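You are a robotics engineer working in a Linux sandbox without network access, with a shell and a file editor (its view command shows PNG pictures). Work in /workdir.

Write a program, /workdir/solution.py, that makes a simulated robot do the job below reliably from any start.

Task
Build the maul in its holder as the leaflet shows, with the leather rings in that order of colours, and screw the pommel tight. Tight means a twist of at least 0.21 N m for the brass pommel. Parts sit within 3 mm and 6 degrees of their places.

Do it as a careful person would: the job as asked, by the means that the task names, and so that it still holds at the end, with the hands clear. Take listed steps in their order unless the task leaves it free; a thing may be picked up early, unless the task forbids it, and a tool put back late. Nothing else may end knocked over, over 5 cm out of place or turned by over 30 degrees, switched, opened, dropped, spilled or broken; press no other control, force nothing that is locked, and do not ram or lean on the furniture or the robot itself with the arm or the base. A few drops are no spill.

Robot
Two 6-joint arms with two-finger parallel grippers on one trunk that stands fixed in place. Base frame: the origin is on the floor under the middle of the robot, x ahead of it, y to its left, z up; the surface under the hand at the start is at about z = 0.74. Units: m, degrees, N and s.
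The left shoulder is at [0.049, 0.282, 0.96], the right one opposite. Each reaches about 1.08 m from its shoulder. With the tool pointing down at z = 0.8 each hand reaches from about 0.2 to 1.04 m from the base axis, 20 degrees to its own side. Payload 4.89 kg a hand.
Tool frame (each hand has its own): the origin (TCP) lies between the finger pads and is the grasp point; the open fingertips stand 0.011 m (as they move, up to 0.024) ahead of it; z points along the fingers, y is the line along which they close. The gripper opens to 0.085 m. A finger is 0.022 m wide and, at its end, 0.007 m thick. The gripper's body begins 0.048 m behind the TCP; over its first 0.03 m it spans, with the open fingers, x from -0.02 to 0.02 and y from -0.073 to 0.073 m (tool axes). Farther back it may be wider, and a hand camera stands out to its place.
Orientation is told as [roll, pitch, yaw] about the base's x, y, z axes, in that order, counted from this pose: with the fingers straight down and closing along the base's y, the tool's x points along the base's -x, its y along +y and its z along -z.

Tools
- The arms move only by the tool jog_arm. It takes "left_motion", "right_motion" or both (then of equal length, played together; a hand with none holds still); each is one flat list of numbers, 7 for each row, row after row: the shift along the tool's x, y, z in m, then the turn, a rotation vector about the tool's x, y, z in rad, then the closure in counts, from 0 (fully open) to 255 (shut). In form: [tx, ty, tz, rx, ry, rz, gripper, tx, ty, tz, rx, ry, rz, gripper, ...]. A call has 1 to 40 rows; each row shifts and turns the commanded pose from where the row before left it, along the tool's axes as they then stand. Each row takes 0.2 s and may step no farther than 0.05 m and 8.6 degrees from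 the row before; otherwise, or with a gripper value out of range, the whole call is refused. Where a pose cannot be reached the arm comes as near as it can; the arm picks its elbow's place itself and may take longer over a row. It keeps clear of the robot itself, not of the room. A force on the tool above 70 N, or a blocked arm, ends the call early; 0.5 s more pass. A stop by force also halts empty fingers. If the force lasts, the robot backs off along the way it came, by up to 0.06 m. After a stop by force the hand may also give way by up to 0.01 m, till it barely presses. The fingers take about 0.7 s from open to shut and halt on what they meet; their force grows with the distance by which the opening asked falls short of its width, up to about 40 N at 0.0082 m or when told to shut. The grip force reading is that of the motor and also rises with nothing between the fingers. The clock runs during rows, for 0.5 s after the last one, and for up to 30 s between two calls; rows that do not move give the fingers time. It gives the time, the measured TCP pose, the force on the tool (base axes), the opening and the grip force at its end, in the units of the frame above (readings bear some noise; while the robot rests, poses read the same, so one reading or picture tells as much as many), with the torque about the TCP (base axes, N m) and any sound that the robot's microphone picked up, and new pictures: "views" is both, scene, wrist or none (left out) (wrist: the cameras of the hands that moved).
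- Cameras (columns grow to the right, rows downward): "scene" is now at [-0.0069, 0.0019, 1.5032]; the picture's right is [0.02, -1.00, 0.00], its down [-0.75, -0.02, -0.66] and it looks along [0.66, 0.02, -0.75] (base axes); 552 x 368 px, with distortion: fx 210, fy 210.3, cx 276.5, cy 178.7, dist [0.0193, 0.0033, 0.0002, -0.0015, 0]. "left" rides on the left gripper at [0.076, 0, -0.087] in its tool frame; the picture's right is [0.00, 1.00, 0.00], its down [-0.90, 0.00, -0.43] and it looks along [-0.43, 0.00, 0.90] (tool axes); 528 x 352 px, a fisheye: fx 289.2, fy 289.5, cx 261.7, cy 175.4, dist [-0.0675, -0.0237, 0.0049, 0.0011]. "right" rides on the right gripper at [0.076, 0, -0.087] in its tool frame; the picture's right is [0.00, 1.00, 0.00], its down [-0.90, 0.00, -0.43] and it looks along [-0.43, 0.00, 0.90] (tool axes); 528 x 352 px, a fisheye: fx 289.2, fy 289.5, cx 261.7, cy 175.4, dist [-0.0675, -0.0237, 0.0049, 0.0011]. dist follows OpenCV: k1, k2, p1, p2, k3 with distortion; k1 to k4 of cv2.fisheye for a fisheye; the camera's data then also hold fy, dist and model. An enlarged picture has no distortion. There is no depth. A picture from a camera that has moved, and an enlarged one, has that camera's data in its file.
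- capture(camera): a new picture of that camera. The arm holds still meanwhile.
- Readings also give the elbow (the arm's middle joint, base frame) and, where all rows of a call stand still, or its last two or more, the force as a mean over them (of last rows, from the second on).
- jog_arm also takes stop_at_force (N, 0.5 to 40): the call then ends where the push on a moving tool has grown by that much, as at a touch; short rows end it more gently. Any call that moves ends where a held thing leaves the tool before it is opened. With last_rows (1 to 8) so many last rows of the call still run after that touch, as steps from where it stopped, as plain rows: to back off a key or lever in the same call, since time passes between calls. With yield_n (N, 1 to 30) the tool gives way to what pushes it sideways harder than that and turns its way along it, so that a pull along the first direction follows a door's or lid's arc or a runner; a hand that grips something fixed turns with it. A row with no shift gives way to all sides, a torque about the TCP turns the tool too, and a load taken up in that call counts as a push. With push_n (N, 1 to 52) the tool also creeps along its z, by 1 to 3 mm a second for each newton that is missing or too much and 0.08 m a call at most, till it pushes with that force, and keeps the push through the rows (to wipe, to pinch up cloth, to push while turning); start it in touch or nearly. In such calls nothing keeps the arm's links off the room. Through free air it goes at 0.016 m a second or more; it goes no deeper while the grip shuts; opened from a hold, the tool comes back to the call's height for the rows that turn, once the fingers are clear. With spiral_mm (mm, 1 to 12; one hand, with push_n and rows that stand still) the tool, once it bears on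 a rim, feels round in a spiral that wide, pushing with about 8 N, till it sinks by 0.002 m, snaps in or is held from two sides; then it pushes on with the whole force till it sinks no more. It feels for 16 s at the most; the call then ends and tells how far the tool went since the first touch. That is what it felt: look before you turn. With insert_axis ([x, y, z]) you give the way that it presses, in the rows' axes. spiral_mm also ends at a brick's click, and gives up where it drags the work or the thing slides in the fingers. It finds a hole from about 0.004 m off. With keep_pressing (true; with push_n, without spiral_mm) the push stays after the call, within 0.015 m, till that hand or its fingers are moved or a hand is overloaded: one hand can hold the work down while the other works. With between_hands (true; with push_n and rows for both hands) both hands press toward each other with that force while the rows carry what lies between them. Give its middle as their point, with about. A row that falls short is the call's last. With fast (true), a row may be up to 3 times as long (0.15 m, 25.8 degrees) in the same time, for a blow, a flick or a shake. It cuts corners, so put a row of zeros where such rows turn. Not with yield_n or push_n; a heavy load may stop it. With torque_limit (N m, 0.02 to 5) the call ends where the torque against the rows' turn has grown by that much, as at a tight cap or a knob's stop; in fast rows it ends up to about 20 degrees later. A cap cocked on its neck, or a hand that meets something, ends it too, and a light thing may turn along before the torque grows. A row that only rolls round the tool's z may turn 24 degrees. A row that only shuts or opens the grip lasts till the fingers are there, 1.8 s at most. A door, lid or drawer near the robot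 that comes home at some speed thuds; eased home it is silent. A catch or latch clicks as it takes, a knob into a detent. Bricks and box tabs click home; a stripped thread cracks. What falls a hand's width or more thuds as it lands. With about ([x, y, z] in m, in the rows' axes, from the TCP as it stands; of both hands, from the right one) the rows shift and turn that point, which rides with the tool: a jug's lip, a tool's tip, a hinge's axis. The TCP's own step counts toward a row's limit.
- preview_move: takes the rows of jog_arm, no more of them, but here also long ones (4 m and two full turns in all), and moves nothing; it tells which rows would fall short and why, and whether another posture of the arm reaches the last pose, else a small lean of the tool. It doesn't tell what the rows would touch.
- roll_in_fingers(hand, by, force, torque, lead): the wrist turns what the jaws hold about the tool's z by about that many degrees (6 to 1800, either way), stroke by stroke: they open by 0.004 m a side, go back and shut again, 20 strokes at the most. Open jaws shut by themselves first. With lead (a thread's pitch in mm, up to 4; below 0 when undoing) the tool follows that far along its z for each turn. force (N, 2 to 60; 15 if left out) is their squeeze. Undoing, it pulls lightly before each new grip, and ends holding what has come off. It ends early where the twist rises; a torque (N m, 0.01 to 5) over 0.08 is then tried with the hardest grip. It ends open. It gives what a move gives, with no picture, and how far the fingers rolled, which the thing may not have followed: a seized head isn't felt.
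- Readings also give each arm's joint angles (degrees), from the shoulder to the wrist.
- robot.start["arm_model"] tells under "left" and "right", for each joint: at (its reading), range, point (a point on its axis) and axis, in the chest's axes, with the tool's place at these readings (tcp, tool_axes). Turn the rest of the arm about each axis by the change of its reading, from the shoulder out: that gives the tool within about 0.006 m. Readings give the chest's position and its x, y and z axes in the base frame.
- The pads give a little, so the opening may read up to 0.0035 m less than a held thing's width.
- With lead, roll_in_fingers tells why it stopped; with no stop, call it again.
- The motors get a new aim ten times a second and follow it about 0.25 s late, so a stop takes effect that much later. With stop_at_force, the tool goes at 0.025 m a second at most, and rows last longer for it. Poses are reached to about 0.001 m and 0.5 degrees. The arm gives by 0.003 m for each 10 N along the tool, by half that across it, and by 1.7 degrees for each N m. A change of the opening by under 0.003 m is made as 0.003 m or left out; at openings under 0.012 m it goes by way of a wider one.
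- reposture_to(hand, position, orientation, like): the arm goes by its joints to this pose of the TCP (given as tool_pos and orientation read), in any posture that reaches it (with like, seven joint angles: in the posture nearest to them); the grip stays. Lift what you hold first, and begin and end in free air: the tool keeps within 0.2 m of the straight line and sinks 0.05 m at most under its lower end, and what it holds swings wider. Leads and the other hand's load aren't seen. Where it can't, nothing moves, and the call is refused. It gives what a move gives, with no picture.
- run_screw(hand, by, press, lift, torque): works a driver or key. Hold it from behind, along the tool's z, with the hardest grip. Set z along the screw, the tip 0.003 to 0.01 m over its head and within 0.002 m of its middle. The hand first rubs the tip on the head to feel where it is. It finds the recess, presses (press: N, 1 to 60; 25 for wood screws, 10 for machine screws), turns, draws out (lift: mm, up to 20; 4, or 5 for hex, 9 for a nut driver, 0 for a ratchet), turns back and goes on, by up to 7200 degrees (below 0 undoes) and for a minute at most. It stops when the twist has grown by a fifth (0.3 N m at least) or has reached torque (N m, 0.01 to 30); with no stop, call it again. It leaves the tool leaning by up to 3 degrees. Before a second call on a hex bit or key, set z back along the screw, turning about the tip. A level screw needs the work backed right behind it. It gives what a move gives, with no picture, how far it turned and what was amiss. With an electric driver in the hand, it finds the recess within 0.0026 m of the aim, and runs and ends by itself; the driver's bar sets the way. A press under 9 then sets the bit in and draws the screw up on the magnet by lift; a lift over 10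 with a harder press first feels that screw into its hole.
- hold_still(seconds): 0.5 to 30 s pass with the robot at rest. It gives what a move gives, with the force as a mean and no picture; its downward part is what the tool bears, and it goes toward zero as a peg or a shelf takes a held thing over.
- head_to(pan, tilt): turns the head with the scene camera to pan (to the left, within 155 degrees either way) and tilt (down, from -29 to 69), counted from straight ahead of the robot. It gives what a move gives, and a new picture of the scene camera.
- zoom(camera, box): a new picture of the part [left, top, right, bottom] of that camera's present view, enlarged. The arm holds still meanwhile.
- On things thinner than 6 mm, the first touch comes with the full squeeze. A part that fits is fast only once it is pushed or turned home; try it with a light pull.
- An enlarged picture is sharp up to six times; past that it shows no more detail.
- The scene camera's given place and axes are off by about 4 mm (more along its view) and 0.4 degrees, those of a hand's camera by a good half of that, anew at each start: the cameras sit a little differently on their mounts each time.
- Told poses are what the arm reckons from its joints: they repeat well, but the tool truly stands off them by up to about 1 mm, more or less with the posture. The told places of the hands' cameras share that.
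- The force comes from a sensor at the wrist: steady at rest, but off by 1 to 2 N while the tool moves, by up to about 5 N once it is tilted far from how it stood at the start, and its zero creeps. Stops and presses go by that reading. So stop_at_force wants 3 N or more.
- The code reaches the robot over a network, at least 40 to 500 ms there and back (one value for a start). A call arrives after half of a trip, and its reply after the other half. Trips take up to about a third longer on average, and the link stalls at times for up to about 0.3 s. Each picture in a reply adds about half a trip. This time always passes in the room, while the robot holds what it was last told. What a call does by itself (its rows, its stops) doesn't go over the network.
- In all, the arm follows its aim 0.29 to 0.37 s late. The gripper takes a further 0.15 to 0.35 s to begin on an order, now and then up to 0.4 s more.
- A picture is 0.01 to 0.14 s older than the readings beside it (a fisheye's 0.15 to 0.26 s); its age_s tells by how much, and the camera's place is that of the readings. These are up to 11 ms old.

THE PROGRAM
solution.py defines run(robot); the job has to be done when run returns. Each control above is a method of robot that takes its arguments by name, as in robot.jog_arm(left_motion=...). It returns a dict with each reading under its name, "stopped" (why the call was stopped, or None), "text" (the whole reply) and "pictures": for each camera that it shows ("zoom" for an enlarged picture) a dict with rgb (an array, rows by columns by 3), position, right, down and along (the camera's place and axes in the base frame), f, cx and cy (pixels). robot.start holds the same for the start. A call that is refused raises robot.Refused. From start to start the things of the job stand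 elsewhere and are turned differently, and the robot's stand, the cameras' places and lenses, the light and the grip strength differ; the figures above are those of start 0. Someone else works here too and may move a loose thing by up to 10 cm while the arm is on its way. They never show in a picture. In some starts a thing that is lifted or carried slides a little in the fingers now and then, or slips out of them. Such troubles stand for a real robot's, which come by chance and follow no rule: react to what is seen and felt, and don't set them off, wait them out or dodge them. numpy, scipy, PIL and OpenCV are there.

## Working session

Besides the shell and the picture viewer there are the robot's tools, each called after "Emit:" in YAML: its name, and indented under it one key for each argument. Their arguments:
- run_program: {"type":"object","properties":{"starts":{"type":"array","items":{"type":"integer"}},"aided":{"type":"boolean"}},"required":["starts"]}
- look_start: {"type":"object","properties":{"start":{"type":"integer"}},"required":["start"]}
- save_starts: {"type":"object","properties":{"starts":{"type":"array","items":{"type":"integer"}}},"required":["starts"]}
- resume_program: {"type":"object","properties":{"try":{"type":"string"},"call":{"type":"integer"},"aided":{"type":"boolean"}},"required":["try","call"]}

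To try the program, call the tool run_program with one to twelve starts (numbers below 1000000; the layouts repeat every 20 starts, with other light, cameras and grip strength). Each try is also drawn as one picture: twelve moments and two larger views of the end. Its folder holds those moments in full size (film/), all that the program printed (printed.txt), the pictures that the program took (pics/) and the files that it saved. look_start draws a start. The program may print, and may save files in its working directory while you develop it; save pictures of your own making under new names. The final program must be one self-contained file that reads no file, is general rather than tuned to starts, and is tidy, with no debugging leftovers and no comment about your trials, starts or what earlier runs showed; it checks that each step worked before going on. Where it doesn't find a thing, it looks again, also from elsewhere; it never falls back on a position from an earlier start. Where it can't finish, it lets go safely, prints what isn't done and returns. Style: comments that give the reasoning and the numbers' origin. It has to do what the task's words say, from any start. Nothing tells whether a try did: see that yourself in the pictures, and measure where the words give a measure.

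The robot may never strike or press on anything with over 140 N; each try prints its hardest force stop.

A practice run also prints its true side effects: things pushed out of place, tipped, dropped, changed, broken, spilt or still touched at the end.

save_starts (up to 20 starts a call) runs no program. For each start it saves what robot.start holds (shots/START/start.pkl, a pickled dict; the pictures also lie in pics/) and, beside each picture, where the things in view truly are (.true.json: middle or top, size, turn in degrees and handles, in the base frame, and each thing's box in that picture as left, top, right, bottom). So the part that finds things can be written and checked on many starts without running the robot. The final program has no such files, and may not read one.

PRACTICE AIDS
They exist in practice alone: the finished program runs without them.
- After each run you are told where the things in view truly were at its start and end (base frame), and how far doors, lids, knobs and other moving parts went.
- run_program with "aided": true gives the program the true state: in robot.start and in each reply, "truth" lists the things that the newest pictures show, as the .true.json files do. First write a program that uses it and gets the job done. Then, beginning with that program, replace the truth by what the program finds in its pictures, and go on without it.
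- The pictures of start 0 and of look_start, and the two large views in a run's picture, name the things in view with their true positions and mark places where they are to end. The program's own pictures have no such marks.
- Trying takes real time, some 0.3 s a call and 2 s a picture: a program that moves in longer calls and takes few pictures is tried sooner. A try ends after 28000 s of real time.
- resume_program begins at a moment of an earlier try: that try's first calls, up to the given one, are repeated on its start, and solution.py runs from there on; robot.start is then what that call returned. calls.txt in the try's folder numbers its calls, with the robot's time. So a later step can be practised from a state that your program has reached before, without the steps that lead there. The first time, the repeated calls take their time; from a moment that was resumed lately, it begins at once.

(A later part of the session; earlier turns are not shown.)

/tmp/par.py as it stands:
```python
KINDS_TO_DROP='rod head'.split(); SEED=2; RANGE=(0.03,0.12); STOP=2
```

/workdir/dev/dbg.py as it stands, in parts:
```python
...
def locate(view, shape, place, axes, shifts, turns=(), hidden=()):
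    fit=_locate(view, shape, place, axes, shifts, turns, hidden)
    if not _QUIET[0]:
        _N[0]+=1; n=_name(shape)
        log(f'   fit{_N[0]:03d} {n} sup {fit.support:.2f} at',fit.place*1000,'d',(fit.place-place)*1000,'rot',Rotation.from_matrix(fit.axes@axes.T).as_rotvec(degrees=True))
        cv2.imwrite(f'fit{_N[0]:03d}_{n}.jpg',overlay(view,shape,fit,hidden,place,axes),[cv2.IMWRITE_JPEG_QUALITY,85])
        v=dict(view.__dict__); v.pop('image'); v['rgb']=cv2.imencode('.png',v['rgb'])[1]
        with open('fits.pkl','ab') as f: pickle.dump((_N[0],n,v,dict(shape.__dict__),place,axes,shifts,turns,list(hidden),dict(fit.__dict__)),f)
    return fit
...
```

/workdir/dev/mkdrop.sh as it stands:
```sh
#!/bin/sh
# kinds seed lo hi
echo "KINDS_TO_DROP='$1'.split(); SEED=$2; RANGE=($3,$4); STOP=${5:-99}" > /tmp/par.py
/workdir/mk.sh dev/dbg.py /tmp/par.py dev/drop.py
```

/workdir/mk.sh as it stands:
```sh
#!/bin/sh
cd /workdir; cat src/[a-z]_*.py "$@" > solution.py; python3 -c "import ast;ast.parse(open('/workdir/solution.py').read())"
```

```bash
cd /workdir && sed -n 260,510p src/g_job.py
```

```text
            rod = Part("rod", foot.place, turn(np.cross(foot.axes[:, 2], along), np.degrees(1)) @ foot.axes)
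            arm.note_load(rod)
            if rod.place[2] < above[2] - 0.004:        # it has slid down in the fingers
                arm.follow([raised(arm.pose, above[2] - rod.place[2])])
                continue
            socket = locate(view, Shape(SHAPE["holder"].body), holder.place, holder.axes,
                            [(X, 0.004), (Y, 0.004)], hidden=rod.solids(0.002) + arm.fingers())
            if socket.support < 0.55:
                raise Trouble("the socket is not to be seen round the rod's foot")
            # The socket's 0.4 mm a side lets the foot turn by 2 degrees, and takes up a lean of one.
            miss = (yaw_of((holder.axes @ rod.axes.T)[:, 0]) + 30) % 60 - 30
            if span(rod.place, socket.place) > 0.003 or abs(miss) > 0.6 or np.hypot(*along[:2]) > np.radians(1):
                arm.follow([arm.pose_for(socket.place * [1, 1, 0] + above * Z, arm.pose[3] + miss)])
                continue
            floor = arm.position + socket.place - rod.place
            arm.feel([(floor + Z * (SOCKET_DEPTH + 0.003), 0.01), (floor - Z * 0.003, 0.0012)], 4.0)
            if arm.position[2] - floor[2] < SOCKET_DEPTH / 2:
                return self.let_go(arm)
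            arm.follow([raised(arm.pose, 0.01)])
        raise Trouble("the rod's foot would not go into the socket")

    # -- Parts on the rod
    def compare(self, arm):
        """Where the rod's tip is, counted from the middle of the load's underside.

        Each hand's camera tells the offset across its line of sight; the other hand's also
        tells the height, and whether the load has tipped between the pads.
        """
        kind, other = arm.load.kind, self.other(arm)
        fingers = arm.fingers() + other.fingers()
        bare = min(0.025, self.tip[2] - self.bench.seat(self.step)[2] - 0.002)
        directions, offsets, heights = [], [], []
        for camera in (other, arm):
            part = arm.carried
            view = camera.look(np.vstack([*part.solids(0.008), self.tip + circle(0.02, -bare - 0.003)]))
            across = view.across(self.tip)
            depth = np.cross(across, Z)
            reach = 0.01 if camera is other else 0.005
            held = locate(view, SHAPE[kind], part.place, part.axes, [(across, reach), (Z, reach), (depth, 0.002)],
                          [(depth, 12)] if camera is other else (), fingers)
            part = Part(kind, held.place - depth * ((held.place - part.place) @ depth), held.axes)
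            # The tip's height is searched over less than half a pitch, or a crest of the thread may pass for it.
            end = locate(view, rod_end(bare), self.tip, np.eye(3), [(across, 0.007), (Z, 0.0006), (depth, 0.001)],
                         hidden=fingers + part.solids())
            if not arm.holds() or held.support < 0.45 or end.support < 0.45:
                raise Trouble(f"the {NAME[kind]} and the rod's tip were not both seen by the {camera.name} camera")
            arm.note_load(part)
            directions.append(across[:2])
            offsets.append((end.place - held.place) @ across)
            heights.append(end.place[2] - held.place[2])
        return np.array([*np.linalg.solve(directions, offsets), heights[0]])

    def line_up(self, arm):
        """Hold the load upright over the rod; gives the hand's place at which the two would meet."""
        for _ in range(4):
            offset = self.compare(arm)
            upright = arm.pose_for(arm.carried.place + offset + Z * ABOVE_TIP, station_yaw(arm))
            if np.hypot(*offset[:2]) < 0.005 and abs(upright[4] - arm.pose[4]) < 2.0:
                return arm.position + offset
            arm.follow([upright])
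        raise Trouble(f"the {NAME[arm.load.kind]} could not be lined up with the rod")

    def thread(self, arm):
        """Lead the load down the rod as far as the hand can go; tells whether it was felt to meet its seat."""
        kind = arm.load.kind
        self.travel(arm, arm.pose_for(self.tip + Z * ABOVE_TIP, station_yaw(arm)))
        self.over_seat = True
        self.watch(self.other(arm))
        depth = POMMEL_DROP if kind == "pommel" else self.tip[2] - self.bench.seat(self.step)[2]
        for _ in range(4):
            meet = self.line_up(arm)
            deepest = min(depth + 0.003, arm.free_length())
            legs = [(meet + Z * 0.012, 0.02), (meet + Z * 0.003, 0.02), (meet - Z * 0.005, 0.0012),
                    (meet - Z * max(0.005, deepest - 0.006), 0.04), (meet - Z * deepest, 0.0012)]
            stopped = arm.feel(legs)
            if stopped and arm.holds() and 0.006 < meet[2] - arm.position[2] < deepest - 0.008:     # it only rubbed
                stopped = arm.feel([(np.array([*arm.position[:2], meet[2] - deepest]), 0.003)], 12.0)
            if not arm.holds():
                raise Trouble(f"the {NAME[kind]} slipped from the fingers")
            sunk = meet[2] - arm.position[2]
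            if sunk > min(0.55 * depth, 0.006):
                return bool(stopped) and abs(sunk - depth) < 0.0025
            arm.follow([raised(arm.pose, sunk + ABOVE_TIP)])
        raise Trouble(f"the {NAME[kind]} would not go on the rod")

    def find_on_rod(self, arm, step, reach):
        """How far above its seat the hand's camera finds the part of a step; None if it does not find it."""
        kind, place = ORDER[step], self.bench.seat(step) + Z * (reach - 0.004)
        shape, hidden = SHAPE[kind], self.arms[0].fingers() + self.arms[1].fingers()
        if kind == "rod":
            shape, place = rod_end(0.03), place + Z * ROD_LENGTH
        elif kind != "pommel":
            hidden.append(place + lathe((0.013, SIZE[kind][1]), (0.013, self.tip[2] - place[2])))
        view = arm.look(place + np.vstack([shape.body * [1.4, 1.4, 1] + Z * z for z in (-reach, reach)]))
        across = view.across(place)
        fit = locate(view, shape, place, np.eye(3), [(across, 0.004), (Z, reach), (np.cross(across, Z), 0.001)],
                     hidden=hidden)
        return fit.place[2] - place[2] + reach - 0.004 if fit.support > 0.5 else None

    def is_on_rod(self, first, reach=0.004):
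        """Whether the part of this step is seen at its seat, by one hand or else by the other."""
        for arm in (first, self.other(first)):
            self.watch(arm)
            if self.find_on_rod(arm, self.step, reach) is not None:
                return True
        return False

    # -- The pommel
    def pommel_gap(self, arm):
        """The gap between the pommel and its seat, as the watching hand sees it; good to about 1 mm."""
        gap = self.find_on_rod(arm, self.step, 0.009)
        if gap is None:
            raise Trouble("the pommel is not to be seen on the rod")
        return gap

    def retake_pommel(self, arm):
        """Grip the pommel again where it stands on the rod."""
        self.watch(self.other(arm))
        pommel = Part("pommel", self.bench.seat(self.step) + Z * self.pommel_gap(self.other(arm)), np.eye(3))
        pose = grip_pose(pommel, station_yaw(arm), 0.0)
        self.travel(arm, raised(pose, LIFT), spread("pommel"))
        if arm.feel([(pose[:3], 0.004)]):
            raise Trouble("the fingers met something beside the pommel")
        arm.jog([], grip_width("pommel") - 0.006)
        arm.note_load(pommel)
        self.taken_from = None

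    def run_down(self, arm):
        """Screw the pommel down to the top ring, in strokes over the wrist's whole range and with a light grip."""
        width, watcher = grip_width("pommel"), self.other(arm)
        gap = self.pommel_gap(watcher)
        if gap > self.tip[2] - self.bench.seat(self.step)[2] - POMMEL_DROP / 3:
            raise Trouble("the pommel has not dropped onto the thread")
        self.taken_from = None        # from now on, lifting the pommel would lift the whole maul
        for _ in range(3):
            left = (gap + 0.002) / (PITCH / 1000) * 360
            while left > 0:
                if arm.wrist > WRIST_END - 60:
                    arm.roll(-WRIST_END - arm.wrist, opening=width + 0.008)
                    arm.jog([], width - 0.006)
                stroke = min(left, WRIST_END - arm.wrist)
                left = 0 if arm.roll(stroke, PITCH, torque_limit=0.1) else left - stroke
            gap, before = self.pommel_gap(watcher), gap
            if gap < 0.0015:
                return
            if gap > before - 0.0005:
                break
        raise Trouble("the pommel did not follow the thread")

    def tighten(self, arm):
        """Turn on bit by bit with the hardest grip; gives the twist that the pommel was twice felt to bear.

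        A single reading can be a third higher than the twist that stays, so the aim is nearly twice
        what is asked. A weak grip slips before that, but each flat that passes its pads adds a little.
        """
        for _ in range(3):
            arm.roll(-90 - arm.wrist, opening=grip_width("pommel") + 0.008)
            idle = arm.twist
            arm.jog([], 0.0)
            idle, felt = (idle + arm.twist) / 2, [0.0, 0.0]
            while arm.holds() and arm.wrist < 90 and felt[-2] < 1.9 * TIGHT and len(felt) < 60:
                arm.roll(4.0)
                felt = sorted([*felt, arm.twist - idle])
            if felt[-2] > TIGHT + 0.03:
                return felt[-2]
        raise Trouble("the pommel did not come tight")

    # -- All steps
    def add(self, kind, attempt):
        """Fit the part of this step. On a new attempt it may turn out to be on the rod already."""
        arm = self.arms[attempt % 2]          # by turns, as one hand may see better or grip harder
        on_rod = self.over_seat and self.is_on_rod(self.other(arm), 0.009 if kind == "pommel" else 0.004)
        if on_rod and kind != "pommel":
            return
        if on_rod:
            self.retake_pommel(arm)
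        else:
            if attempt:
                self.survey()
            self.over_seat = False
            arm = self.fetch(kind)
        felt_home = False
        if kind == "rod":
            self.set_rod(arm)
        elif kind == "pommel":
            if not on_rod:
                self.thread(arm)
            self.run_down(arm)
            print(f"The pommel took a twist of {self.tighten(arm):.2f} N m.")
            self.let_go(arm)
        else:
            felt_home = self.thread(arm)
            self.let_go(arm, [self.post(arm)])
        if not felt_home and not self.is_on_rod(self.other(arm)):
            raise Trouble(f"the {NAME[kind]} is not at its seat")

    def clear_hands(self):
        """After a trouble: put back what is still held, or let go of it where it has to stay."""
        for arm in self.arms:
            if arm.holds() and self.taken_from is not None:
                if self.bench.built and span(arm.position, self.tip) < 0.05:       # off the rod first, feeling its way
                    rise = self.tip[2] + ABOVE_TIP - arm.carried.place[2]
                    if rise > 0.005 and arm.feel([(arm.position + Z * rise, 0.004)], 4.0):
                        self.let_go(arm)
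                        continue
                self.set_down(arm, self.taken_from)
            elif arm.load:
                self.let_go(arm)

    def build(self):
        for arm in self.arms:
            self.park(arm)
            arm.calibrate()
        self.find_holder()
        self.survey()
        for kind in ORDER:
            self.tried, self.over_seat = [], False
            for attempt in range(8):
                try:
                    self.clear_hands()
                    self.add(kind, attempt)
                    break
                except SETBACKS as trouble:
                    print(f"Step {self.step + 1}, {NAME[kind]}: {trouble}.")
            else:
                raise Trouble(f"the {NAME[kind]} could not be fitted")
            self.bench.built.append(Part(kind, self.bench.seat(self.step), np.eye(3)))


def run(robot):
    job = Job(robot)
    try:
        job.build()
        print("The maul is built and its pommel is tight.")
    except SETBACKS as trouble:
        print(f"Not finished: {trouble}. Still to do: {', '.join(NAME[kind] for kind in ORDER[job.step:])}.")
    try:
        job.clear_hands()
        for arm in job.arms:
            job.park(arm)
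    except SETBACKS as trouble:
        print(f"The hands could not be taken clear: {trouble}.")
```

```bash
cd /workdir && sed -i "s/dict(shape.__dict__),place/{k:(v if k!='stem' or v is None else dict(v.__dict__)) for k,v in shape.__dict__.items()},place/" dev/dbg.py && grep -c "k!='stem'" dev/dbg.py && cat dev/refit.py | head -30 && dev/mkdrop.sh "rod head" 2 0.03 0.12 2
```

```text
1
import sys,pickle,glob
sys.path.insert(0,'/workdir/dev')
src=''.join(open(f).read() for f in sorted(glob.glob('/workdir/src/[a-z]_*.py')))
exec(src)
np.set_printoptions(precision=2,suppress=True,linewidth=200)
def fits(run):
    f=open(glob.glob(f'/workdir/runs/{run}*')[0]+'/fits.pkl','rb')
    while True:
        try: n,name,v,sh,place,axes,shifts,turns,hidden,fit=pickle.load(f)
        except EOFError: return
        yield n,name,v,sh,place,axes,shifts,turns,hidden,fit
def mkview(v):
    view=View.__new__(View); view.__dict__.update(v); view.rgb=cv2.imdecode(v['rgb'],1)
    view.image=view.rgb.astype(np.float32)/np.float32(np.percentile(view.rgb,85)+10)
    return view
```

Emit:
run_program:
  starts: [3]
  aided: true

```text
start 3: the program ran to its end; ended at 408 s after 144 calls; force stops 0; side effects: none; picture: runs/030_start3/film.png
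truly, at the start (base frame, m): core rod middle [0.354, -0.226, 0.84], turned -106.0 degrees; maul head middle [0.656, -0.096, 0.771], turned 32.0 degrees; brass ferrule middle [0.751, -0.222, 0.746], turned -53.0 degrees; leather ring middle [0.679, -0.264, 0.745], turned -54.0 degrees; leather ring middle [0.721, 0.029, 0.745], turned 180.0 degrees; leather ring middle [0.656, 0.173, 0.745], turned -169.0 degrees; leather ring middle [0.468, 0.029, 0.745], turned -6.0 degrees; leather ring middle [0.566, -0.18, 0.745], turned 165.0 degrees; leather ring middle [0.42, 0.165, 0.745], turned -7.0 degrees; leather ring middle [0.477, -0.074, 0.745], turned 49.0 degrees; leather ring middle [0.482, 0.167, 0.745], turned -139.0 degrees; leather ring middle [0.691, 0.108, 0.745], turned 45.0 degrees; brass pommel middle [0.737, -0.083, 0.752], turned 153.0 degrees; pony jaw middle [0.508, -0.389, 0.831], turned -90.0 degrees; pony jaw middle [0.43, -0.389, 0.831], turned -90.0 degrees; spacer block middle [0.352, -0.395, 0.793], turned -90.0 degrees
truly, at the end (base frame, m): core rod middle [0.6, 0.03, 0.852], turned -90.0 degrees; maul head middle [0.6, 0.031, 0.796], turned 174.0 degrees; brass ferrule middle [0.751, -0.222, 0.746], turned -53.0 degrees; leather ring middle [0.679, -0.264, 0.745], turned -54.0 degrees; leather ring middle [0.721, 0.029, 0.745], turned 180.0 degrees; leather ring middle [0.656, 0.173, 0.745], turned -169.0 degrees; leather ring middle [0.466, 0.028, 0.745], turned -7.0 degrees; leather ring middle [0.566, -0.18, 0.745], turned 165.0 degrees; leather ring middle [0.42, 0.165, 0.745], turned -7.0 degrees; leather ring middle [0.424, -0.197, 0.745], turned 49.0 degrees; leather ring middle [0.482, 0.167, 0.745], turned -139.0 degrees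; leather ring middle [0.691, 0.108, 0.745], turned 45.0 degrees; brass pommel middle [0.737, -0.083, 0.752], turned 153.0 degrees; pony jaw middle [0.508, -0.389, 0.831], turned -90.0 degrees; pony jaw middle [0.43, -0.389, 0.831], turned -90.0 degrees; spacer block middle [0.352, -0.395, 0.793], turned -90.0 degrees
Step 1, rod: test drop.
Step 2, head: test drop.
stopped as planned
```

```bash
cd /workdir && grep -E "^(--|>>|DROP|   TRUTH|   LOOSE)" runs/030_start3/log.txt | cut -c1-220
```

```text
-- find_holder
-- survey
   TRUTH core rod [0.354, -0.226, 0.84] [0.042, 0.036, 0.199] tilt 0 yaw -106.0 z [0.74, 0.939]
   LOOSE [ 356.65 -227.29] 0.91
-- take rod
DROP rod off [-57.2   -4.43]
>> Step 1, rod: test drop.
-- survey
   TRUTH core rod [0.399, 0.024, 0.752] [0.042, 0.036, 0.199] tilt 94 yaw -92.0 z [0.726, 0.778]
   LOOSE [498.  18.] 0.68 [498.  18.] 0.64
-- take rod
-- set_down left
-- take rod
-- set_rod right
-- is_on_rod left
-- take head
DROP head off [-96.52  45.76]
>> Step 2, head: test drop.
-- survey
   TRUTH maul head [0.459, -0.17, 0.766] [0.054, 0.054, 0.062] tilt 90 yaw -116.0 z [0.735, 0.798]
   LOOSE [ 453. -153.] 0.68 [654.51  32.91] 0.64 [689.46  34.7 ] 0.60 [724.42  36.49] 0.56
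-- take head
-- set_down left
-- take head
-- set_down left
-- take head
-- thread left
>> stopped as planned
```

Emit:
run_program:
  starts: [6,9,10,1,5,14]
  aided: true

```text
start 6: the program ran to its end; ended at 384 s after 125 calls; force stops 0; side effects: none; picture: runs/031_start6/film.png
truly, at the start (base frame, m): core rod middle [0.71, -0.041, 0.84], turned 43.0 degrees; maul head middle [0.448, 0.078, 0.771], turned -137.0 degrees; brass ferrule middle [0.496, -0.021, 0.746], turned -123.0 degrees; leather ring middle [0.467, -0.098, 0.745], turned -142.0 degrees; leather ring middle [0.57, 0.192, 0.745], turned 46.0 degrees; leather ring middle [0.442, -0.199, 0.745], turned -84.0 degrees; leather ring middle [0.632, 0.251, 0.745], turned 78.0 degrees; leather ring middle [0.735, -0.248, 0.745], turned -27.0 degrees; leather ring middle [0.695, 0.11, 0.745], turned 172.0 degrees; leather ring middle [0.605, -0.115, 0.745], turned 132.0 degrees; leather ring middle [0.507, -0.236, 0.745], turned -112.0 degrees; leather ring middle [0.47, 0.234, 0.745], turned 37.0 degrees; brass pommel middle [0.696, -0.12, 0.752], turned -46.0 degrees; silver concho middle [0.655, 0.332, 0.762], turned 90.0 degrees; leather rosette middle [0.655, 0.394, 0.759], turned -90.0 degrees; pony jaw middle [0.508, -0.389, 0.831], turned -90.0 degrees
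truly, at the end (base frame, m): core rod middle [0.6, 0.03, 0.852], turned 90.0 degrees; maul head middle [0.6, 0.03, 0.796], turned 8.0 degrees; brass ferrule middle [0.496, -0.021, 0.746], turned -123.0 degrees; leather ring middle [0.467, -0.098, 0.745], turned -142.0 degrees; leather ring middle [0.582, 0.229, 0.745], turned 56.0 degrees; leather ring middle [0.442, -0.199, 0.745], turned -84.0 degrees; leather ring middle [0.632, 0.251, 0.745], turned 78.0 degrees; leather ring middle [0.735, -0.248, 0.745], turned -27.0 degrees; leather ring middle [0.695, 0.11, 0.745], turned 172.0 degrees; leather ring middle [0.605, -0.115, 0.745], turned 132.0 degrees; leather ring middle [0.507, -0.236, 0.745], turned -112.0 degrees; leather ring middle [0.47, 0.234, 0.745], turned 37.0 degrees; brass pommel middle [0.696, -0.12, 0.752], turned -46.0 degrees; pony jaw middle [0.508, -0.389, 0.831], turned -90.0 degrees; pony jaw middle [0.43, -0.389, 0.831], turned -90.0 degrees; spacer block middle [0.352, -0.395, 0.793], turned -90.0 degrees
Step 1, rod: test drop.
Step 2, head: the head is no longer where it was seen.
Step 2, head: test drop.
stopped as planned

start 9: the program ran to its end; ended at 365 s after 127 calls; force stops 0; side effects: none; picture: runs/031_start9/film.png
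truly, at the start (base frame, m): core rod middle [0.633, -0.146, 0.84], turned 51.0 degrees; maul head middle [0.553, 0.173, 0.771], turned 177.0 degrees; brass ferrule middle [0.557, -0.083, 0.746], turned 44.0 degrees; leather ring middle [0.469, -0.029, 0.745], turned -130.0 degrees; leather ring middle [0.498, 0.241, 0.745], turned -10.0 degrees; leather ring middle [0.507, -0.162, 0.745], turned -148.0 degrees; leather ring middle [0.337, 0.151, 0.745], turned 177.0 degrees; leather ring middle [0.427, 0.035, 0.745], turned -139.0 degrees; leather ring middle [0.665, 0.195, 0.745], turned 11.0 degrees; leather ring middle [0.679, 0.124, 0.745], turned 40.0 degrees; leather ring middle [0.45, 0.146, 0.745], turned -170.0 degrees; leather ring middle [0.377, 0.239, 0.745], turned 120.0 degrees; brass pommel middle [0.34, -0.096, 0.752], turned -72.0 degrees; pony jaw middle [0.508, -0.389, 0.831], turned -90.0 degrees; pony jaw middle [0.43, -0.389, 0.831], turned -90.0 degrees; silver concho middle [0.655, 0.332, 0.762], turned 90.0 degrees
truly, at the end (base frame, m): core rod middle [0.6, 0.03, 0.852], turned 90.0 degrees; maul head middle [0.6, 0.03, 0.796], turned -93.0 degrees; brass ferrule middle [0.557, -0.084, 0.746], turned 44.0 degrees; leather ring middle [0.422, -0.021, 0.745], turned -130.0 degrees; leather ring middle [0.498, 0.241, 0.745], turned -10.0 degrees; leather ring middle [0.507, -0.162, 0.745], turned -148.0 degrees; leather ring middle [0.337, 0.151, 0.745], turned 177.0 degrees; leather ring middle [0.427, 0.035, 0.745], turned -139.0 degrees; leather ring middle [0.665, 0.195, 0.745], turned 11.0 degrees; leather ring middle [0.679, 0.124, 0.745], turned 40.0 degrees; leather ring middle [0.45, 0.146, 0.745], turned -170.0 degrees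; leather ring middle [0.377, 0.239, 0.745], turned 120.0 degrees; brass pommel middle [0.34, -0.097, 0.752], turned -71.0 degrees; pony jaw middle [0.508, -0.389, 0.831], turned -90.0 degrees; pony jaw middle [0.43, -0.389, 0.831], turned -90.0 degrees; spacer block middle [0.352, -0.395, 0.793], turned -90.0 degrees
Step 1, rod: test drop.
Step 2, head: test drop.
stopped as planned

start 10: the program ran to its end; ended at 660 s after 168 calls; force stops 0; side effects: none; picture: runs/031_start10/film.png
truly, at the start (base frame, m): core rod middle [0.697, -0.114, 0.84], turned 105.0 degrees; maul head middle [0.617, 0.295, 0.771], turned -142.0 degrees; brass ferrule middle [0.48, -0.189, 0.746], turned 80.0 degrees; leather ring middle [0.515, -0.034, 0.745], turned -43.0 degrees; leather ring middle [0.554, -0.136, 0.745], turned 65.0 degrees; leather ring middle [0.666, 0.18, 0.745], turned -125.0 degrees; leather ring middle [0.556, 0.172, 0.745], turned 8.0 degrees; leather ring middle [0.373, -0.014, 0.745], turned 65.0 degrees; leather ring middle [0.471, 0.233, 0.745], turned -3.0 degrees; leather ring middle [0.385, -0.091, 0.745], turned 170.0 degrees; leather ring middle [0.476, 0.088, 0.745], turned -151.0 degrees; leather ring middle [0.717, 0.043, 0.745], turned -138.0 degrees; brass pommel middle [0.403, -0.148, 0.752], turned 159.0 degrees; pony jaw middle [0.508, -0.339, 0.831], turned -90.0 degrees; pony jaw middle [0.43, -0.339, 0.831], turned -90.0 degrees; jaw rack middle [0.43, -0.345, 0.752], turned -90.0 degrees
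truly, at the end (base frame, m): core rod middle [0.6, 0.08, 0.852], turned 90.0 degrees; maul head middle [0.599, 0.08, 0.796], turned 47.0 degrees; brass ferrule middle [0.48, -0.189, 0.746], turned 80.0 degrees; leather ring middle [0.515, -0.034, 0.745], turned -43.0 degrees; leather ring middle [0.554, -0.136, 0.745], turned 65.0 degrees; leather ring middle [0.666, 0.18, 0.745], turned -125.0 degrees; leather ring middle [0.556, 0.172, 0.745], turned 8.0 degrees; leather ring middle [0.373, -0.014, 0.745], turned 65.0 degrees; leather ring middle [0.471, 0.233, 0.745], turned -3.0 degrees; leather ring middle [0.385, -0.091, 0.745], turned 170.0 degrees; leather ring middle [0.476, 0.088, 0.745], turned -151.0 degrees; leather ring middle [0.717, 0.043, 0.745], turned -138.0 degrees; brass pommel middle [0.403, -0.148, 0.752], turned 159.0 degrees; pony jaw middle [0.508, -0.339, 0.831], turned -90.0 degrees; pony jaw middle [0.43, -0.339, 0.831], turned -90.0 degrees; spacer block middle [0.352, -0.345, 0.793], turned -90.0 degrees
Step 1, rod: test drop.
Step 2, head: test drop.
Step 2, head: the head is no longer where it was seen.
Step 2, head: no head was found within reach.
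Step 2, head: no head was found within reach.
stopped as planned

start 1: the program ran to its end; ended at 357 s after 129 calls; force stops 0; side effects: none; picture: runs/031_start1/film.png
truly, at the start (base frame, m): core rod middle [0.414, 0.009, 0.84], turned 80.0 degrees; maul head middle [0.743, 0.034, 0.771], turned -123.0 degrees; brass ferrule middle [0.532, 0.152, 0.746], turned 37.0 degrees; leather ring middle [0.686, -0.124, 0.745], turned -115.0 degrees; leather ring middle [0.56, -0.093, 0.745], turned 101.0 degrees; leather ring middle [0.574, 0.275, 0.745], turned -178.0 degrees; leather ring middle [0.715, 0.359, 0.745], turned -32.0 degrees; leather ring middle [0.564, 0.01, 0.745], turned 112.0 degrees; leather ring middle [0.433, 0.197, 0.745], turned 143.0 degrees; leather ring middle [0.491, -0.096, 0.745], turned -158.0 degrees; leather ring middle [0.66, 0.288, 0.745], turned 100.0 degrees; leather ring middle [0.766, 0.29, 0.745], turned -102.0 degrees; brass pommel middle [0.625, -0.016, 0.752], turned 1.0 degrees; pony jaw middle [0.558, -0.289, 0.831], turned -90.0 degrees; pony jaw middle [0.48, -0.289, 0.831], turned -90.0 degrees; silver concho middle [0.705, 0.432, 0.762], turned 90.0 degrees
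truly, at the end (base frame, m): core rod middle [0.65, 0.13, 0.852], turned 90.0 degrees; maul head middle [0.651, 0.131, 0.796], turned 102.0 degrees; brass ferrule middle [0.532, 0.152, 0.746], turned 37.0 degrees; leather ring middle [0.686, -0.124, 0.745], turned -115.0 degrees; leather ring middle [0.56, -0.093, 0.745], turned 101.0 degrees; leather ring middle [0.574, 0.275, 0.745], turned -178.0 degrees; leather ring middle [0.715, 0.359, 0.745], turned -32.0 degrees; leather ring middle [0.564, 0.01, 0.745], turned 112.0 degrees; leather ring middle [0.427, 0.205, 0.745], turned 142.0 degrees; leather ring middle [0.491, -0.096, 0.745], turned -158.0 degrees; leather ring middle [0.66, 0.288, 0.745], turned 100.0 degrees; leather ring middle [0.766, 0.29, 0.745], turned -102.0 degrees; brass pommel middle [0.625, -0.016, 0.752], turned 1.0 degrees; pony jaw middle [0.558, -0.289, 0.831], turned -90.0 degrees; pony jaw middle [0.48, -0.289, 0.831], turned -90.0 degrees; spacer block middle [0.402, -0.295, 0.793], turned -90.0 degrees
Step 1, rod: test drop.
Step 2, head: test drop.
Step 2, head: the left arm fell short: stopped in row 6 (left hand): the held thing left the tool; the commanded pose is now the measured one.
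stopped as planned

start 5: the program ran to its end; ended at 341 s after 117 calls; force stops 0; side effects: none; picture: runs/031_start5/film.png
truly, at the start (base frame, m): core rod middle [0.457, -0.082, 0.84], turned -151.0 degrees; maul head middle [0.365, 0.201, 0.771], turned 30.0 degrees; brass ferrule middle [0.721, -0.164, 0.746], turned -128.0 degrees; leather ring middle [0.722, 0.037, 0.745], turned -18.0 degrees; leather ring middle [0.694, 0.103, 0.745], turned 121.0 degrees; leather ring middle [0.439, 0.012, 0.745], turned 11.0 degrees; leather ring middle [0.582, 0.273, 0.745], turned 13.0 degrees; leather ring middle [0.721, -0.247, 0.745], turned -119.0 degrees; leather ring middle [0.616, 0.146, 0.745], turned 160.0 degrees; leather ring middle [0.491, -0.161, 0.745], turned -69.0 degrees; leather ring middle [0.626, -0.216, 0.745], turned 61.0 degrees; leather ring middle [0.554, -0.113, 0.745], turned -15.0 degrees; brass pommel middle [0.494, 0.004, 0.752], turned 11.0 degrees; pony jaw middle [0.508, -0.389, 0.831], turned -90.0 degrees; pony jaw middle [0.43, -0.389, 0.831], turned -90.0 degrees; jaw rack middle [0.43, -0.395, 0.752], turned -90.0 degrees
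truly, at the end (base frame, m): core rod middle [0.6, 0.03, 0.852], turned -150.0 degrees; maul head middle [0.6, 0.03, 0.796], turned 5.0 degrees; brass ferrule middle [0.721, -0.164, 0.746], turned -128.0 degrees; leather ring middle [0.722, 0.037, 0.745], turned -18.0 degrees; leather ring middle [0.694, 0.103, 0.745], turned 121.0 degrees; leather ring middle [0.439, 0.012, 0.745], turned 11.0 degrees; leather ring middle [0.582, 0.273, 0.745], turned 13.0 degrees; leather ring middle [0.721, -0.247, 0.745], turned -119.0 degrees; leather ring middle [0.615, 0.158, 0.745], turned 160.0 degrees; leather ring middle [0.491, -0.161, 0.745], turned -69.0 degrees; leather ring middle [0.626, -0.216, 0.745], turned 61.0 degrees; leather ring middle [0.554, -0.113, 0.745], turned -15.0 degrees; brass pommel middle [0.494, 0.004, 0.752], turned 11.0 degrees; pony jaw middle [0.508, -0.389, 0.831], turned -90.0 degrees; pony jaw middle [0.43, -0.389, 0.831], turned -90.0 degrees; spacer block middle [0.352, -0.395, 0.793], turned -90.0 degrees
Step 1, rod: test drop.
Step 2, head: test drop.
stopped as planned

start 14: the program ran to its end; ended at 292 s after 117 calls; force stops 0; side effects: none; picture: runs/031_start14/film.png
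truly, at the start (base frame, m): core rod middle [0.727, 0.113, 0.84], turned 156.0 degrees; maul head middle [0.713, 0.269, 0.771], turned -58.0 degrees; brass ferrule middle [0.552, -0.09, 0.746], turned -152.0 degrees; leather ring middle [0.58, 0.313, 0.745], turned -66.0 degrees; leather ring middle [0.441, 0.302, 0.745], turned 89.0 degrees; leather ring middle [0.501, 0.085, 0.745], turned 159.0 degrees; leather ring middle [0.574, 0.031, 0.745], turned -172.0 degrees; leather ring middle [0.477, -0.024, 0.745], turned -108.0 degrees; leather ring middle [0.497, 0.297, 0.745], turned 78.0 degrees; leather ring middle [0.545, -0.187, 0.745], turned 110.0 degrees; leather ring middle [0.42, 0.042, 0.745], turned 144.0 degrees; leather ring middle [0.419, 0.194, 0.745], turned -55.0 degrees; brass pommel middle [0.63, -0.04, 0.752], turned -146.0 degrees; pony jaw middle [0.508, -0.289, 0.831], turned -90.0 degrees; silver concho middle [0.655, 0.432, 0.762], turned 90.0 degrees; leather rosette middle [0.655, 0.494, 0.759], turned -90.0 degrees
truly, at the end (base frame, m): core rod middle [0.6, 0.13, 0.852], turned -90.0 degrees; maul head middle [0.6, 0.13, 0.796], turned -146.0 degrees; brass ferrule middle [0.552, -0.09, 0.746], turned -152.0 degrees; leather ring middle [0.581, 0.315, 0.745], turned -67.0 degrees; leather ring middle [0.441, 0.302, 0.745], turned 89.0 degrees; leather ring middle [0.501, 0.085, 0.745], turned 159.0 degrees; leather ring middle [0.574, 0.031, 0.745], turned -172.0 degrees; leather ring middle [0.477, -0.024, 0.745], turned -108.0 degrees; leather ring middle [0.497, 0.297, 0.745], turned 78.0 degrees; leather ring middle [0.545, -0.187, 0.745], turned 110.0 degrees; leather ring middle [0.42, 0.042, 0.745], turned 144.0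 degrees; leather ring middle [0.419, 0.194, 0.745], turned -55.0 degrees; brass pommel middle [0.63, -0.04, 0.752], turned -146.0 degrees; pony jaw middle [0.508, -0.289, 0.831], turned -90.0 degrees; pony jaw middle [0.43, -0.289, 0.831], turned -90.0 degrees; stitching pony leaflet middle [0.699, -0.545, 0.873], turned -90.0 degrees
Step 1, rod: test drop.
Step 2, head: test drop.
stopped as planned
```

```bash
cd /workdir && grep -E "^(--|>>|DROP|   TRUTH|   LOOSE)" runs/031_start10/log.txt | cut -c1-220; for s in 1 5 6 9 14; do echo "== $s"; grep -E "^(--|>>|DROP)" runs/031_start$s/log.txt | cut -c1-30 | tr '\n' ';'; echo; done
```

```text
-- find_holder
-- survey
   TRUTH core rod [0.697, -0.114, 0.84] [0.042, 0.036, 0.199] tilt 0 yaw 105.0 z [0.74, 0.939]
   LOOSE [ 697.62 -116.71] 0.85
-- take rod
DROP rod off [ -9.37 -27.41]
>> Step 1, rod: test drop.
-- survey
   TRUTH core rod [0.591, 0.052, 0.863] [0.042, 0.036, 0.199] tilt 0 yaw 101.0 z [0.763, 0.962]
   LOOSE [594.  51.] 0.68 [594.  51.] 0.64
-- take rod
-- set_rod left
-- is_on_rod right
-- take head
DROP head off [-1.91 57.61]
>> Step 2, head: test drop.
-- survey
   TRUTH maul head [0.524, 0.378, 0.774] [0.054, 0.054, 0.062] tilt 173 yaw 118.0 z [0.74, 0.808]
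   LOOSE [524.22 382.36] 0.89
-- take head
>> Step 2, head: the head is no longer where it was seen.
-- survey
   TRUTH maul head [0.524, 0.378, 0.774] [0.054, 0.054, 0.062] tilt 173 yaw 118.0 z [0.74, 0.808]
   LOOSE [524.22 382.3 ] 0.58 [492. 366.] 0.68 [543. 429.] 0.64 [654.87  87.42] 0.60 [689.52  92.42] 0.56 [724.16  97.41] 0.52
-- take head
>> Step 2, head: no head was found within reach.
-- survey
   TRUTH maul head [0.524, 0.378, 0.774] [0.054, 0.054, 0.062] tilt 173 yaw 118.0 z [0.74, 0.808]
   LOOSE [524.2  382.37] 0.58 [492. 366.] 0.68 [543. 429.] 0.64 [654.88  87.41] 0.60 [689.52  92.4 ] 0.56 [724.16  97.39] 0.52
-- take head
>> Step 2, head: no head was found within reach.
-- survey
   TRUTH maul head [0.524, 0.378, 0.774] [0.054, 0.054, 0.062] tilt 173 yaw 118.0 z [0.74, 0.808]
   LOOSE [521.86 377.86] 0.70 [492. 366.] 0.68 [543. 429.] 0.64 [654.88  87.41] 0.60 [689.52  92.4 ] 0.56 [724.16  97.39] 0.52
-- take head
-- thread left
-- is_on_rod right
>> stopped as planned
== 1
-- find_holder;-- survey;-- take rod;DROP rod off [-52.53   3.44];>> Step 1, rod: test drop.;-- survey;-- take rod;-- set_down left;-- take rod;-- set_rod left;-- is_on_rod right;-- take head;DROP head off [-26.69  15.64];>> Step 2, head: test drop.;-- survey;-- take head;-- thread left;>> Step 2, head: the left arm ;-- survey;-- take head;-- set_down left;-- take head;-- thread left;>> stopped as planned;
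== 5
-- find_holder;-- survey;-- take rod;DROP rod off [-20.43   6.25];>> Step 1, rod: test drop.;-- survey;-- take rod;-- set_rod left;-- is_on_rod right;-- take head;DROP head off [-33.04  51.44];>> Step 2, head: test drop.;-- survey;-- take head;-- set_down left;-- take head;-- thread left;>> stopped as planned;
== 6
-- find_holder;-- survey;-- take rod;DROP rod off [-27.26  20.86];>> Step 1, rod: test drop.;-- survey;-- take rod;-- set_down left;-- take rod;-- set_rod left;-- is_on_rod right;-- take head;>> Step 2, head: the head is n;-- survey;-- take head;DROP head off [-18.62  30.54];>> Step 2, head: test drop.;-- survey;-- take head;-- set_down left;-- take head;-- thread left;>> stopped as planned;
== 9
-- find_holder;-- survey;-- take rod;DROP rod off [  3.66 -51.14];>> Step 1, rod: test drop.;-- survey;-- take rod;-- set_down left;-- take rod;-- set_down left;-- take rod;-- set_rod right;-- is_on_rod left;-- take head;DROP head off [-96.47 -68.89];>> Step 2, head: test drop.;-- survey;-- take head;-- set_down right;-- take head;-- thread left;>> stopped as planned;
== 14
-- find_holder;-- survey;-- take rod;DROP rod off [-0.34 42.52];>> Step 1, rod: test drop.;-- survey;-- take rod;-- set_down left;-- take rod;-- set_rod left;-- is_on_rod right;-- take head;DROP head off [-20.34  72.42];>> Step 2, head: test drop.;-- survey;-- take head;-- set_down left;-- take head;-- thread left;>> stopped as planned;
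```

View /workdir/runs/031_start10/film.png

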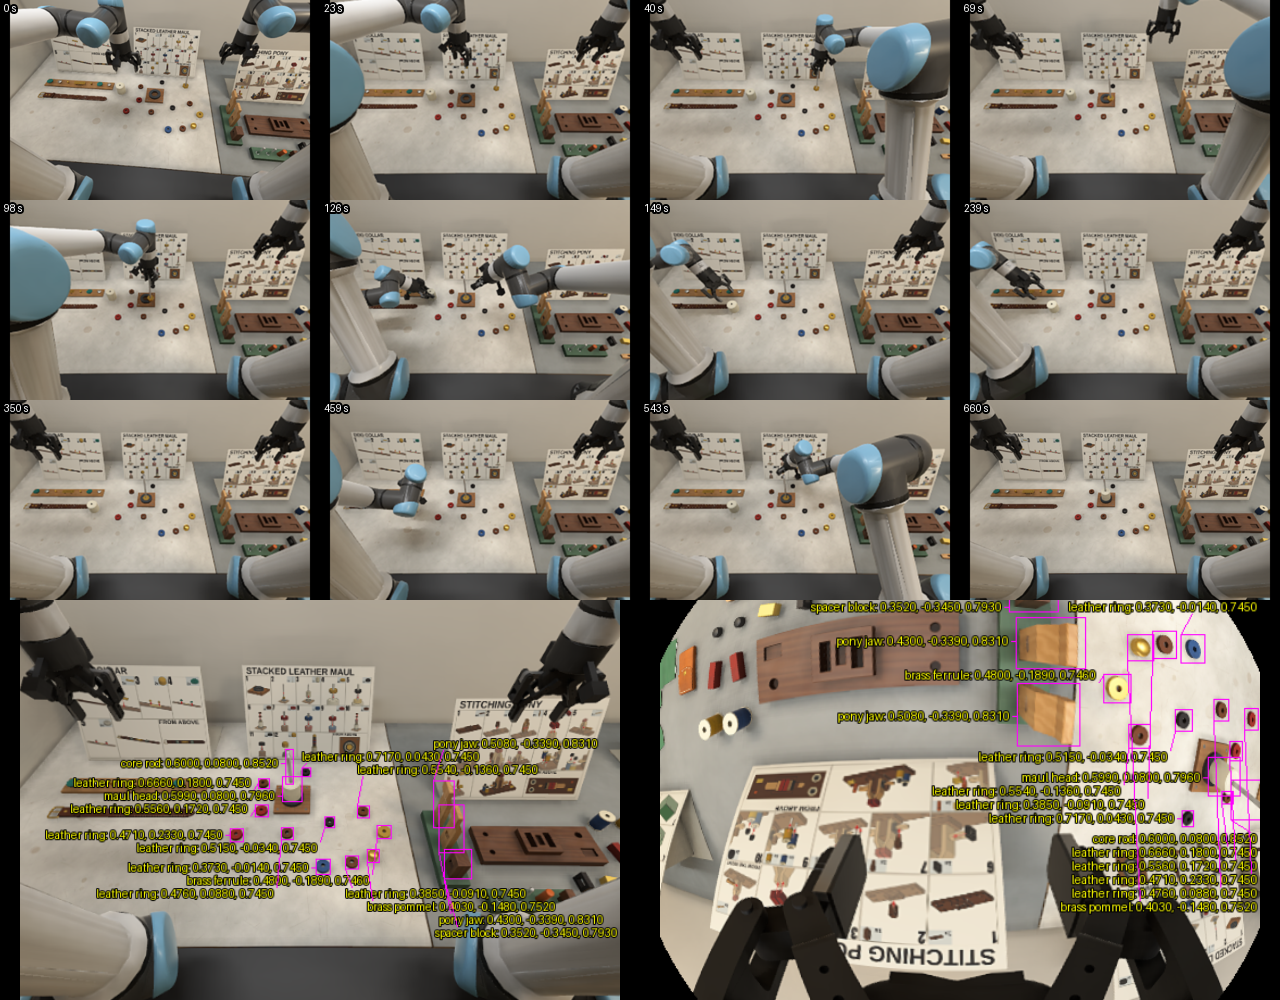

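```bash
cd /workdir && awk '/Step 2, head: test drop/{f=1} f' runs/031_start10/log.txt | grep -vE "^   (seen|TRUTH|LOOSE)" | awk '/fit/{n++; if($4+0>0.55) print; next} {print}' | cut -c1-170 | head -70
```

```text
>> Step 2, head: test drop.
#67 135.3 jog_ l [ 594.   140.6 1093.9] [-0.1, -36.0, -44.9] F [-0.1, -0.2, -0.6] T [-0.07, -0.06, -0.02] w 0.0697 0.1   
-- survey
#68 137.8 jog_ l [ 519.5  440.3 1119.3] [-0.2, -0.2, 0.0] F [0.9, 0.0, 0.0] T [0.02, 0.11, -0.01] w 0.0697 0.0   
#69 141.2 jog_ r [ 521.7 -440.1 1119.5] [0.1, 0.0, 0.2] F [0.8, 0.3, 0.1] T [-0.04, 0.13, 0.0] w 0.0751 0.1   
-- take head
#73 149.1 jog_ l [526.2 386.8 878.2] [-0.1, -36.1, -120.1] F [-1.2, -1.3, 0.3] T [0.15, -0.17, 0.03] w 0.0697 0.0   
>> Step 2, head: the head is no longer where it was seen.
-- survey
#75 179.0 jog_ l [ 520.   439.9 1120.5] [-0.1, 0.0, 0.1] F [0.0, -0.1, 0.4] T [0.04, -0.03, -0.03] w 0.0697 0.1   
#79 185.4 jog_ l [ 680.4  199.2 1099.4] [0.0, 0.0, 0.1] F [-0.5, 0.2, 0.4] T [-0.02, -0.08, -0.02] w 0.0853 0.1   
#81 188.2 jog_ l [ 519.5  439.8 1119.6] [0.0, -0.1, 0.1] F [-0.1, -0.4, 0.2] T [0.05, -0.01, 0.0] w 0.0853 0.1   
#82 192.4 jog_ r [ 679.5 -199.  1100.2] [0.0, 0.0, 0.2] F [0.2, -0.5, 0.4] T [0.08, 0.02, 0.0] w 0.0853 0.1   
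#84 195.1 jog_ r [ 520.3 -440.4 1119.5] [0.1, -0.1, 0.2] F [1.0, 0.1, 0.4] T [-0.02, 0.15, 0.01] w 0.0853 0.1   
#85 198.6 jog_ l [ 420.5  199.7 1099.6] [0.1, 0.0, 0.1] F [0.0, 0.1, 0.7] T [-0.01, 0.01, -0.01] w 0.0853 0.1   
#87 201.2 jog_ l [ 520.2  440.1 1119.8] [0.0, 0.0, 0.1] F [-0.5, -0.2, 0.8] T [0.03, -0.07, 0.01] w 0.0853 0.0   
#88 204.9 jog_ r [ 419.4 -200.4 1099.7] [0.0, 0.0, 0.2] F [0.5, -0.2, 0.9] T [0.03, 0.07, 0.03] w 0.0853 0.2   
#90 207.4 jog_ r [ 520.4 -440.3 1119.7] [0.1, 0.0, 0.2] F [0.8, -0.3, 0.7] T [0.05, 0.11, 0.03] w 0.0853 0.0   
-- take head
#91 212.8 jog_ l [487.3 363.3 877.9] [0.0, -36.3, 30.3] F [0.4, 0.9, 0.6] T [-0.15, 0.08, -0.05] w 0.0683 0.0   
#93 238.6 jog_ l [544.2 433.8 877.5] [-0.1, -36.1, -105.0] F [-0.7, -1.2, -0.5] T [0.06, -0.1, 0.02] w 0.0683 0.0   
#95 263.6 jog_ l [519.7 379.9 879.1] [0.3, -36.3, 29.8] F [0.4, 1.1, 0.6] T [-0.14, 0.08, -0.07] w 0.0683 0.1   
#97 290.3 jog_ l [654.5  92.5 877.1] [-0.2, -36.0, -90.1] F [-0.66, -1.26, -0.43] T [0.01, -0.08, 0.02] w 0.0683 0.1   
#99 314.6 jog_ l [ 520.8  440.3 1120.8] [0.0, 0.1, 0.0] F [0.0, 0.3, -0.3] T [-0.04, -0.02, -0.03] w 0.0683 0.0   
#100 321.8 jog_ r [686.3  88.5 877.8] [0.0, -35.7, 44.9] F [0.27, -0.39, -0.14] T [0.03, 0.04, 0.04] w 0.0683 0.1   
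#102 349.6 jog_ r [ 519.  -440.3 1119.4] [0.1, -0.1, 0.2] F [0.84, -0.55, 0.12] T [0.03, 0.14, 0.03] w 0.0683 0.0   
#103 353.4 jog_ l [720.3 101.7 877.2] [-0.1, -35.7, -44.9] F [-0.5, 0.2, -0.5] T [-0.09, -0.11, -0.03] w 0.0683 0.2   
>> Step 2, head: no head was found within reach.
-- survey
#105 377.3 jog_ l [ 519.4  439.5 1119.8] [-0.1, -0.2, 0.1] F [-0.4, -0.4, 0.7] T [0.07, -0.06, -0.03] w 0.0683 0.0   
#109 383.6 jog_ l [ 680.3  199.  1099.5] [-0.1, -0.1, 0.1] F [-0.6, 0.5, 0.3] T [-0.06, -0.09, -0.02] w 0.0853 0.0   
#111 386.4 jog_ l [ 520.   439.6 1120.2] [-0.2, -0.2, 0.1] F [0.0, -0.1, 0.1] T [0.01, -0.01, -0.02] w 0.0853 0.0   
#112 390.3 jog_ r [ 680.1 -200.2 1100.1] [0.1, 0.0, 0.2] F [0.6, -0.1, 0.6] T [0.03, 0.06, 0.0] w 0.0853 0.1   
#114 393.0 jog_ r [ 519.2 -439.9 1120.5] [0.0, 0.1, -0.3] F [1.4, 0.6, 0.4] T [-0.07, 0.18, 0.01] w 0.0853 0.1   
#115 396.4 jog_ l [ 419.9  200.3 1099.6] [-0.1, -0.1, 0.1] F [0.2, 0.5, 0.3] T [-0.06, 0.02, -0.02] w 0.0853 0.0   
#117 399.0 jog_ l [ 520.   439.9 1120. ] [0.1, -0.1, 0.1] F [0.0, 0.2, 0.4] T [-0.04, -0.02, -0.02] w 0.0853 0.1   
#118 402.6 jog_ r [ 419.4 -199.7 1099.8] [0.0, 0.1, -0.3] F [0.9, -1.0, 0.5] T [0.14, 0.1, 0.0] w 0.0853 0.2   
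#120 405.1 jog_ r [ 520.3 -440.4 1119.9] [0.0, 0.2, -0.3] F [1.3, 0.2, -0.1] T [-0.03, 0.18, 0.0] w 0.0853 0.1   
-- take head
#121 410.3 jog_ l [487.7 363.7 877.7] [0.1, -35.9, 30.0] F [0.0, 0.9, 1.3] T [-0.18, 0.09, -0.08] w 0.0683 0.1   
#123 434.0 jog_ l [543.9 434.  878.3] [0.0, -35.9, -105.2] F [-0.9, -1.4, 0.0] T [0.13, -0.13, 0.01] w 0.0683 0.1   
#125 458.9 jog_ l [521.6 377.9 878. ] [0.1, -36.5, 59.6] F [-0.1, 0.7, 1.7] T [-0.23, 0.06, -0.04] w 0.0683 0.1   
#127 486.0 jog_ l [656.9  82.9 878.2] [-0.2, -35.9, 104.9] F [-0.02, -0.24, 1.75] T [-0.11, -0.04, 0.0] w 0.0683 0.1   
#129 513.3 jog_ l [685.2  95.  878. ] [-0.1, -36.1, -29.6] F [-0.79, 0.68, -0.4] T [-0.11, -0.08, -0.06] w 0.0683 0.0   
#131 537.5 jog_ l [ 519.9  440.4 1120. ] [0.0, 0.1, 0.1] F [-0.48, 0.88, 0.61] T [-0.01, -0.04, -0.03] w 0.0683 0.1   
#132 543.4 jog_ r [719.6  93.6 878.5] [0.2, -35.8, 45.0] F [0.9, -0.2, -0.8] T [0.08, 0.03, 0.06] w 0.0683 0.0   
>> Step 2, head: no head was found within reach.
-- survey
#134 570.3 jog_ r [ 519.3 -439.9 1119.7] [0.0, -0.1, -0.1] F [0.85, -0.63, -0.4] T [0.01, 0.15, 0.0] w 0.0683 0.1   
#138 576.7 jog_ l [ 679.5  199.9 1100. ] [0.1, 0.1, 0.1] F [-0.1, 0.1, 1.1] T [-0.03, -0.01, -0.04] w 0.0853 0.0   
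#140 579.5 jog_ l [ 520.1  439.5 1120.1] [0.0, 0.0, 0.1] F [0.3, -0.1, 1.0] T [0.0, 0.03, -0.03] w 0.0853 0.0   
#141 583.7 jog_ r [ 679.4 -199.1 1099.9] [0.0, 0.0, -0.1] F [0.7, 0.1, -0.2] T [0.0, 0.09, 0.0] w 0.0853 0.1   
#143 586.4 jog_ r [ 520.  -439.9 1120.3] [0.0, -0.1, -0.1] F [1.1, -0.2, 0.1] T [0.04, 0.15, 0.01] w 0.0853 0.0   
#144 589.9 jog_ l [ 420.5  199.6 1100.1] [0.1, 0.1, 0.1] F [0.6, 0.4, 0.2] T [-0.04, 0.1, -0.04] w 0.0853 0.1   
#146 592.5 jog_ l [ 520.3  440.  1119.6] [0.0, 0.1, 0.1] F [0.1, 0.2, 0.1] T [-0.04, 0.0, -0.03] w 0.0853 0.1   
#147 596.2 jog_ r [ 419.2 -199.8 1099.2] [-0.1, -0.1, -0.1] F [0.8, -0.2, -0.4] T [0.04, 0.1, 0.01] w 0.0853 0.0   
#149 598.7 jog_ r [ 520.1 -440.1 1120. ] [0.0, 0.0, -0.1] F [0.4, 0.1, 0.2] T [-0.02, 0.05, 0.0] w 0.0853 0.1   
-- take head
#150 604.0 jog_ l [517.3 374.9 877.8] [-0.2, -35.9, 30.2] F [0.4, 0.5, 0.9] T [-0.13, 0.1, -0.05] w 0.0683 0.1   
   fit705 head sup 0.56 at [527.05 380.26 740.09] d [5.18 2.4  0.09] rot [0. 0. 0.]
   fit706 head sup 0.56 at [527.05 380.26 740.09] d [5.18 2.4  0.09] rot [0. 0. 0.]
#152 627.6 jog_ l [522.4 377.6 793.1] [-0.3, -35.8, 30.2] F [0.5, 0.8, 0.8] T [-0.15, 0.13, -0.07] w 0.0683 0.1 {'stop_at_force': 6.0}  
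#154 630.5 jog_ l [522.4 377.7 793.2] [-0.3, -35.8, 30.2] F [0.25, 0.84, 0.82] T [-0.14, 0.11, -0.06] w 0.0541 42.8   
#155 631.8 jog_ l [522.6 377.8 832.8] [-0.3, -35.8, 30.2] F [0.4, 1.0, -0.7] T [-0.19, 0.1, -0.08] w 0.0541 43.4   
-- thread left
#156 635.4 jog_ l [ 595.8   83.9 1038.8] [0.0, -35.6, -45.0] F [0.1, 0.6, -2.3] T [-0.16, -0.06, -0.08] w 0.0541 43.3   
#157 639.5 jog_ r [514.8  -4.7 981.3] [0.0, -35.8, 45.0] F [0.9, 0.3, -0.7] T [0.04, 0.05, 0.04] w 0.0751 0.0   
   fit758 head sup 0.70 at [600.43  81.97 989.69] d [-0.33  2.97  3.51] rot [-5.02 -4.98 -0.  ]
   fit759 other sup 0.92 at [600.56  79.67 951.37] d [0.12 0.1  0.37] rot [0. 0. 0.]
   fit760 head sup 0.82 at [600.26  79.77 989.6 ] d [ 1.15 -0.9  -0.09] rot [0. 0. 0.]
```

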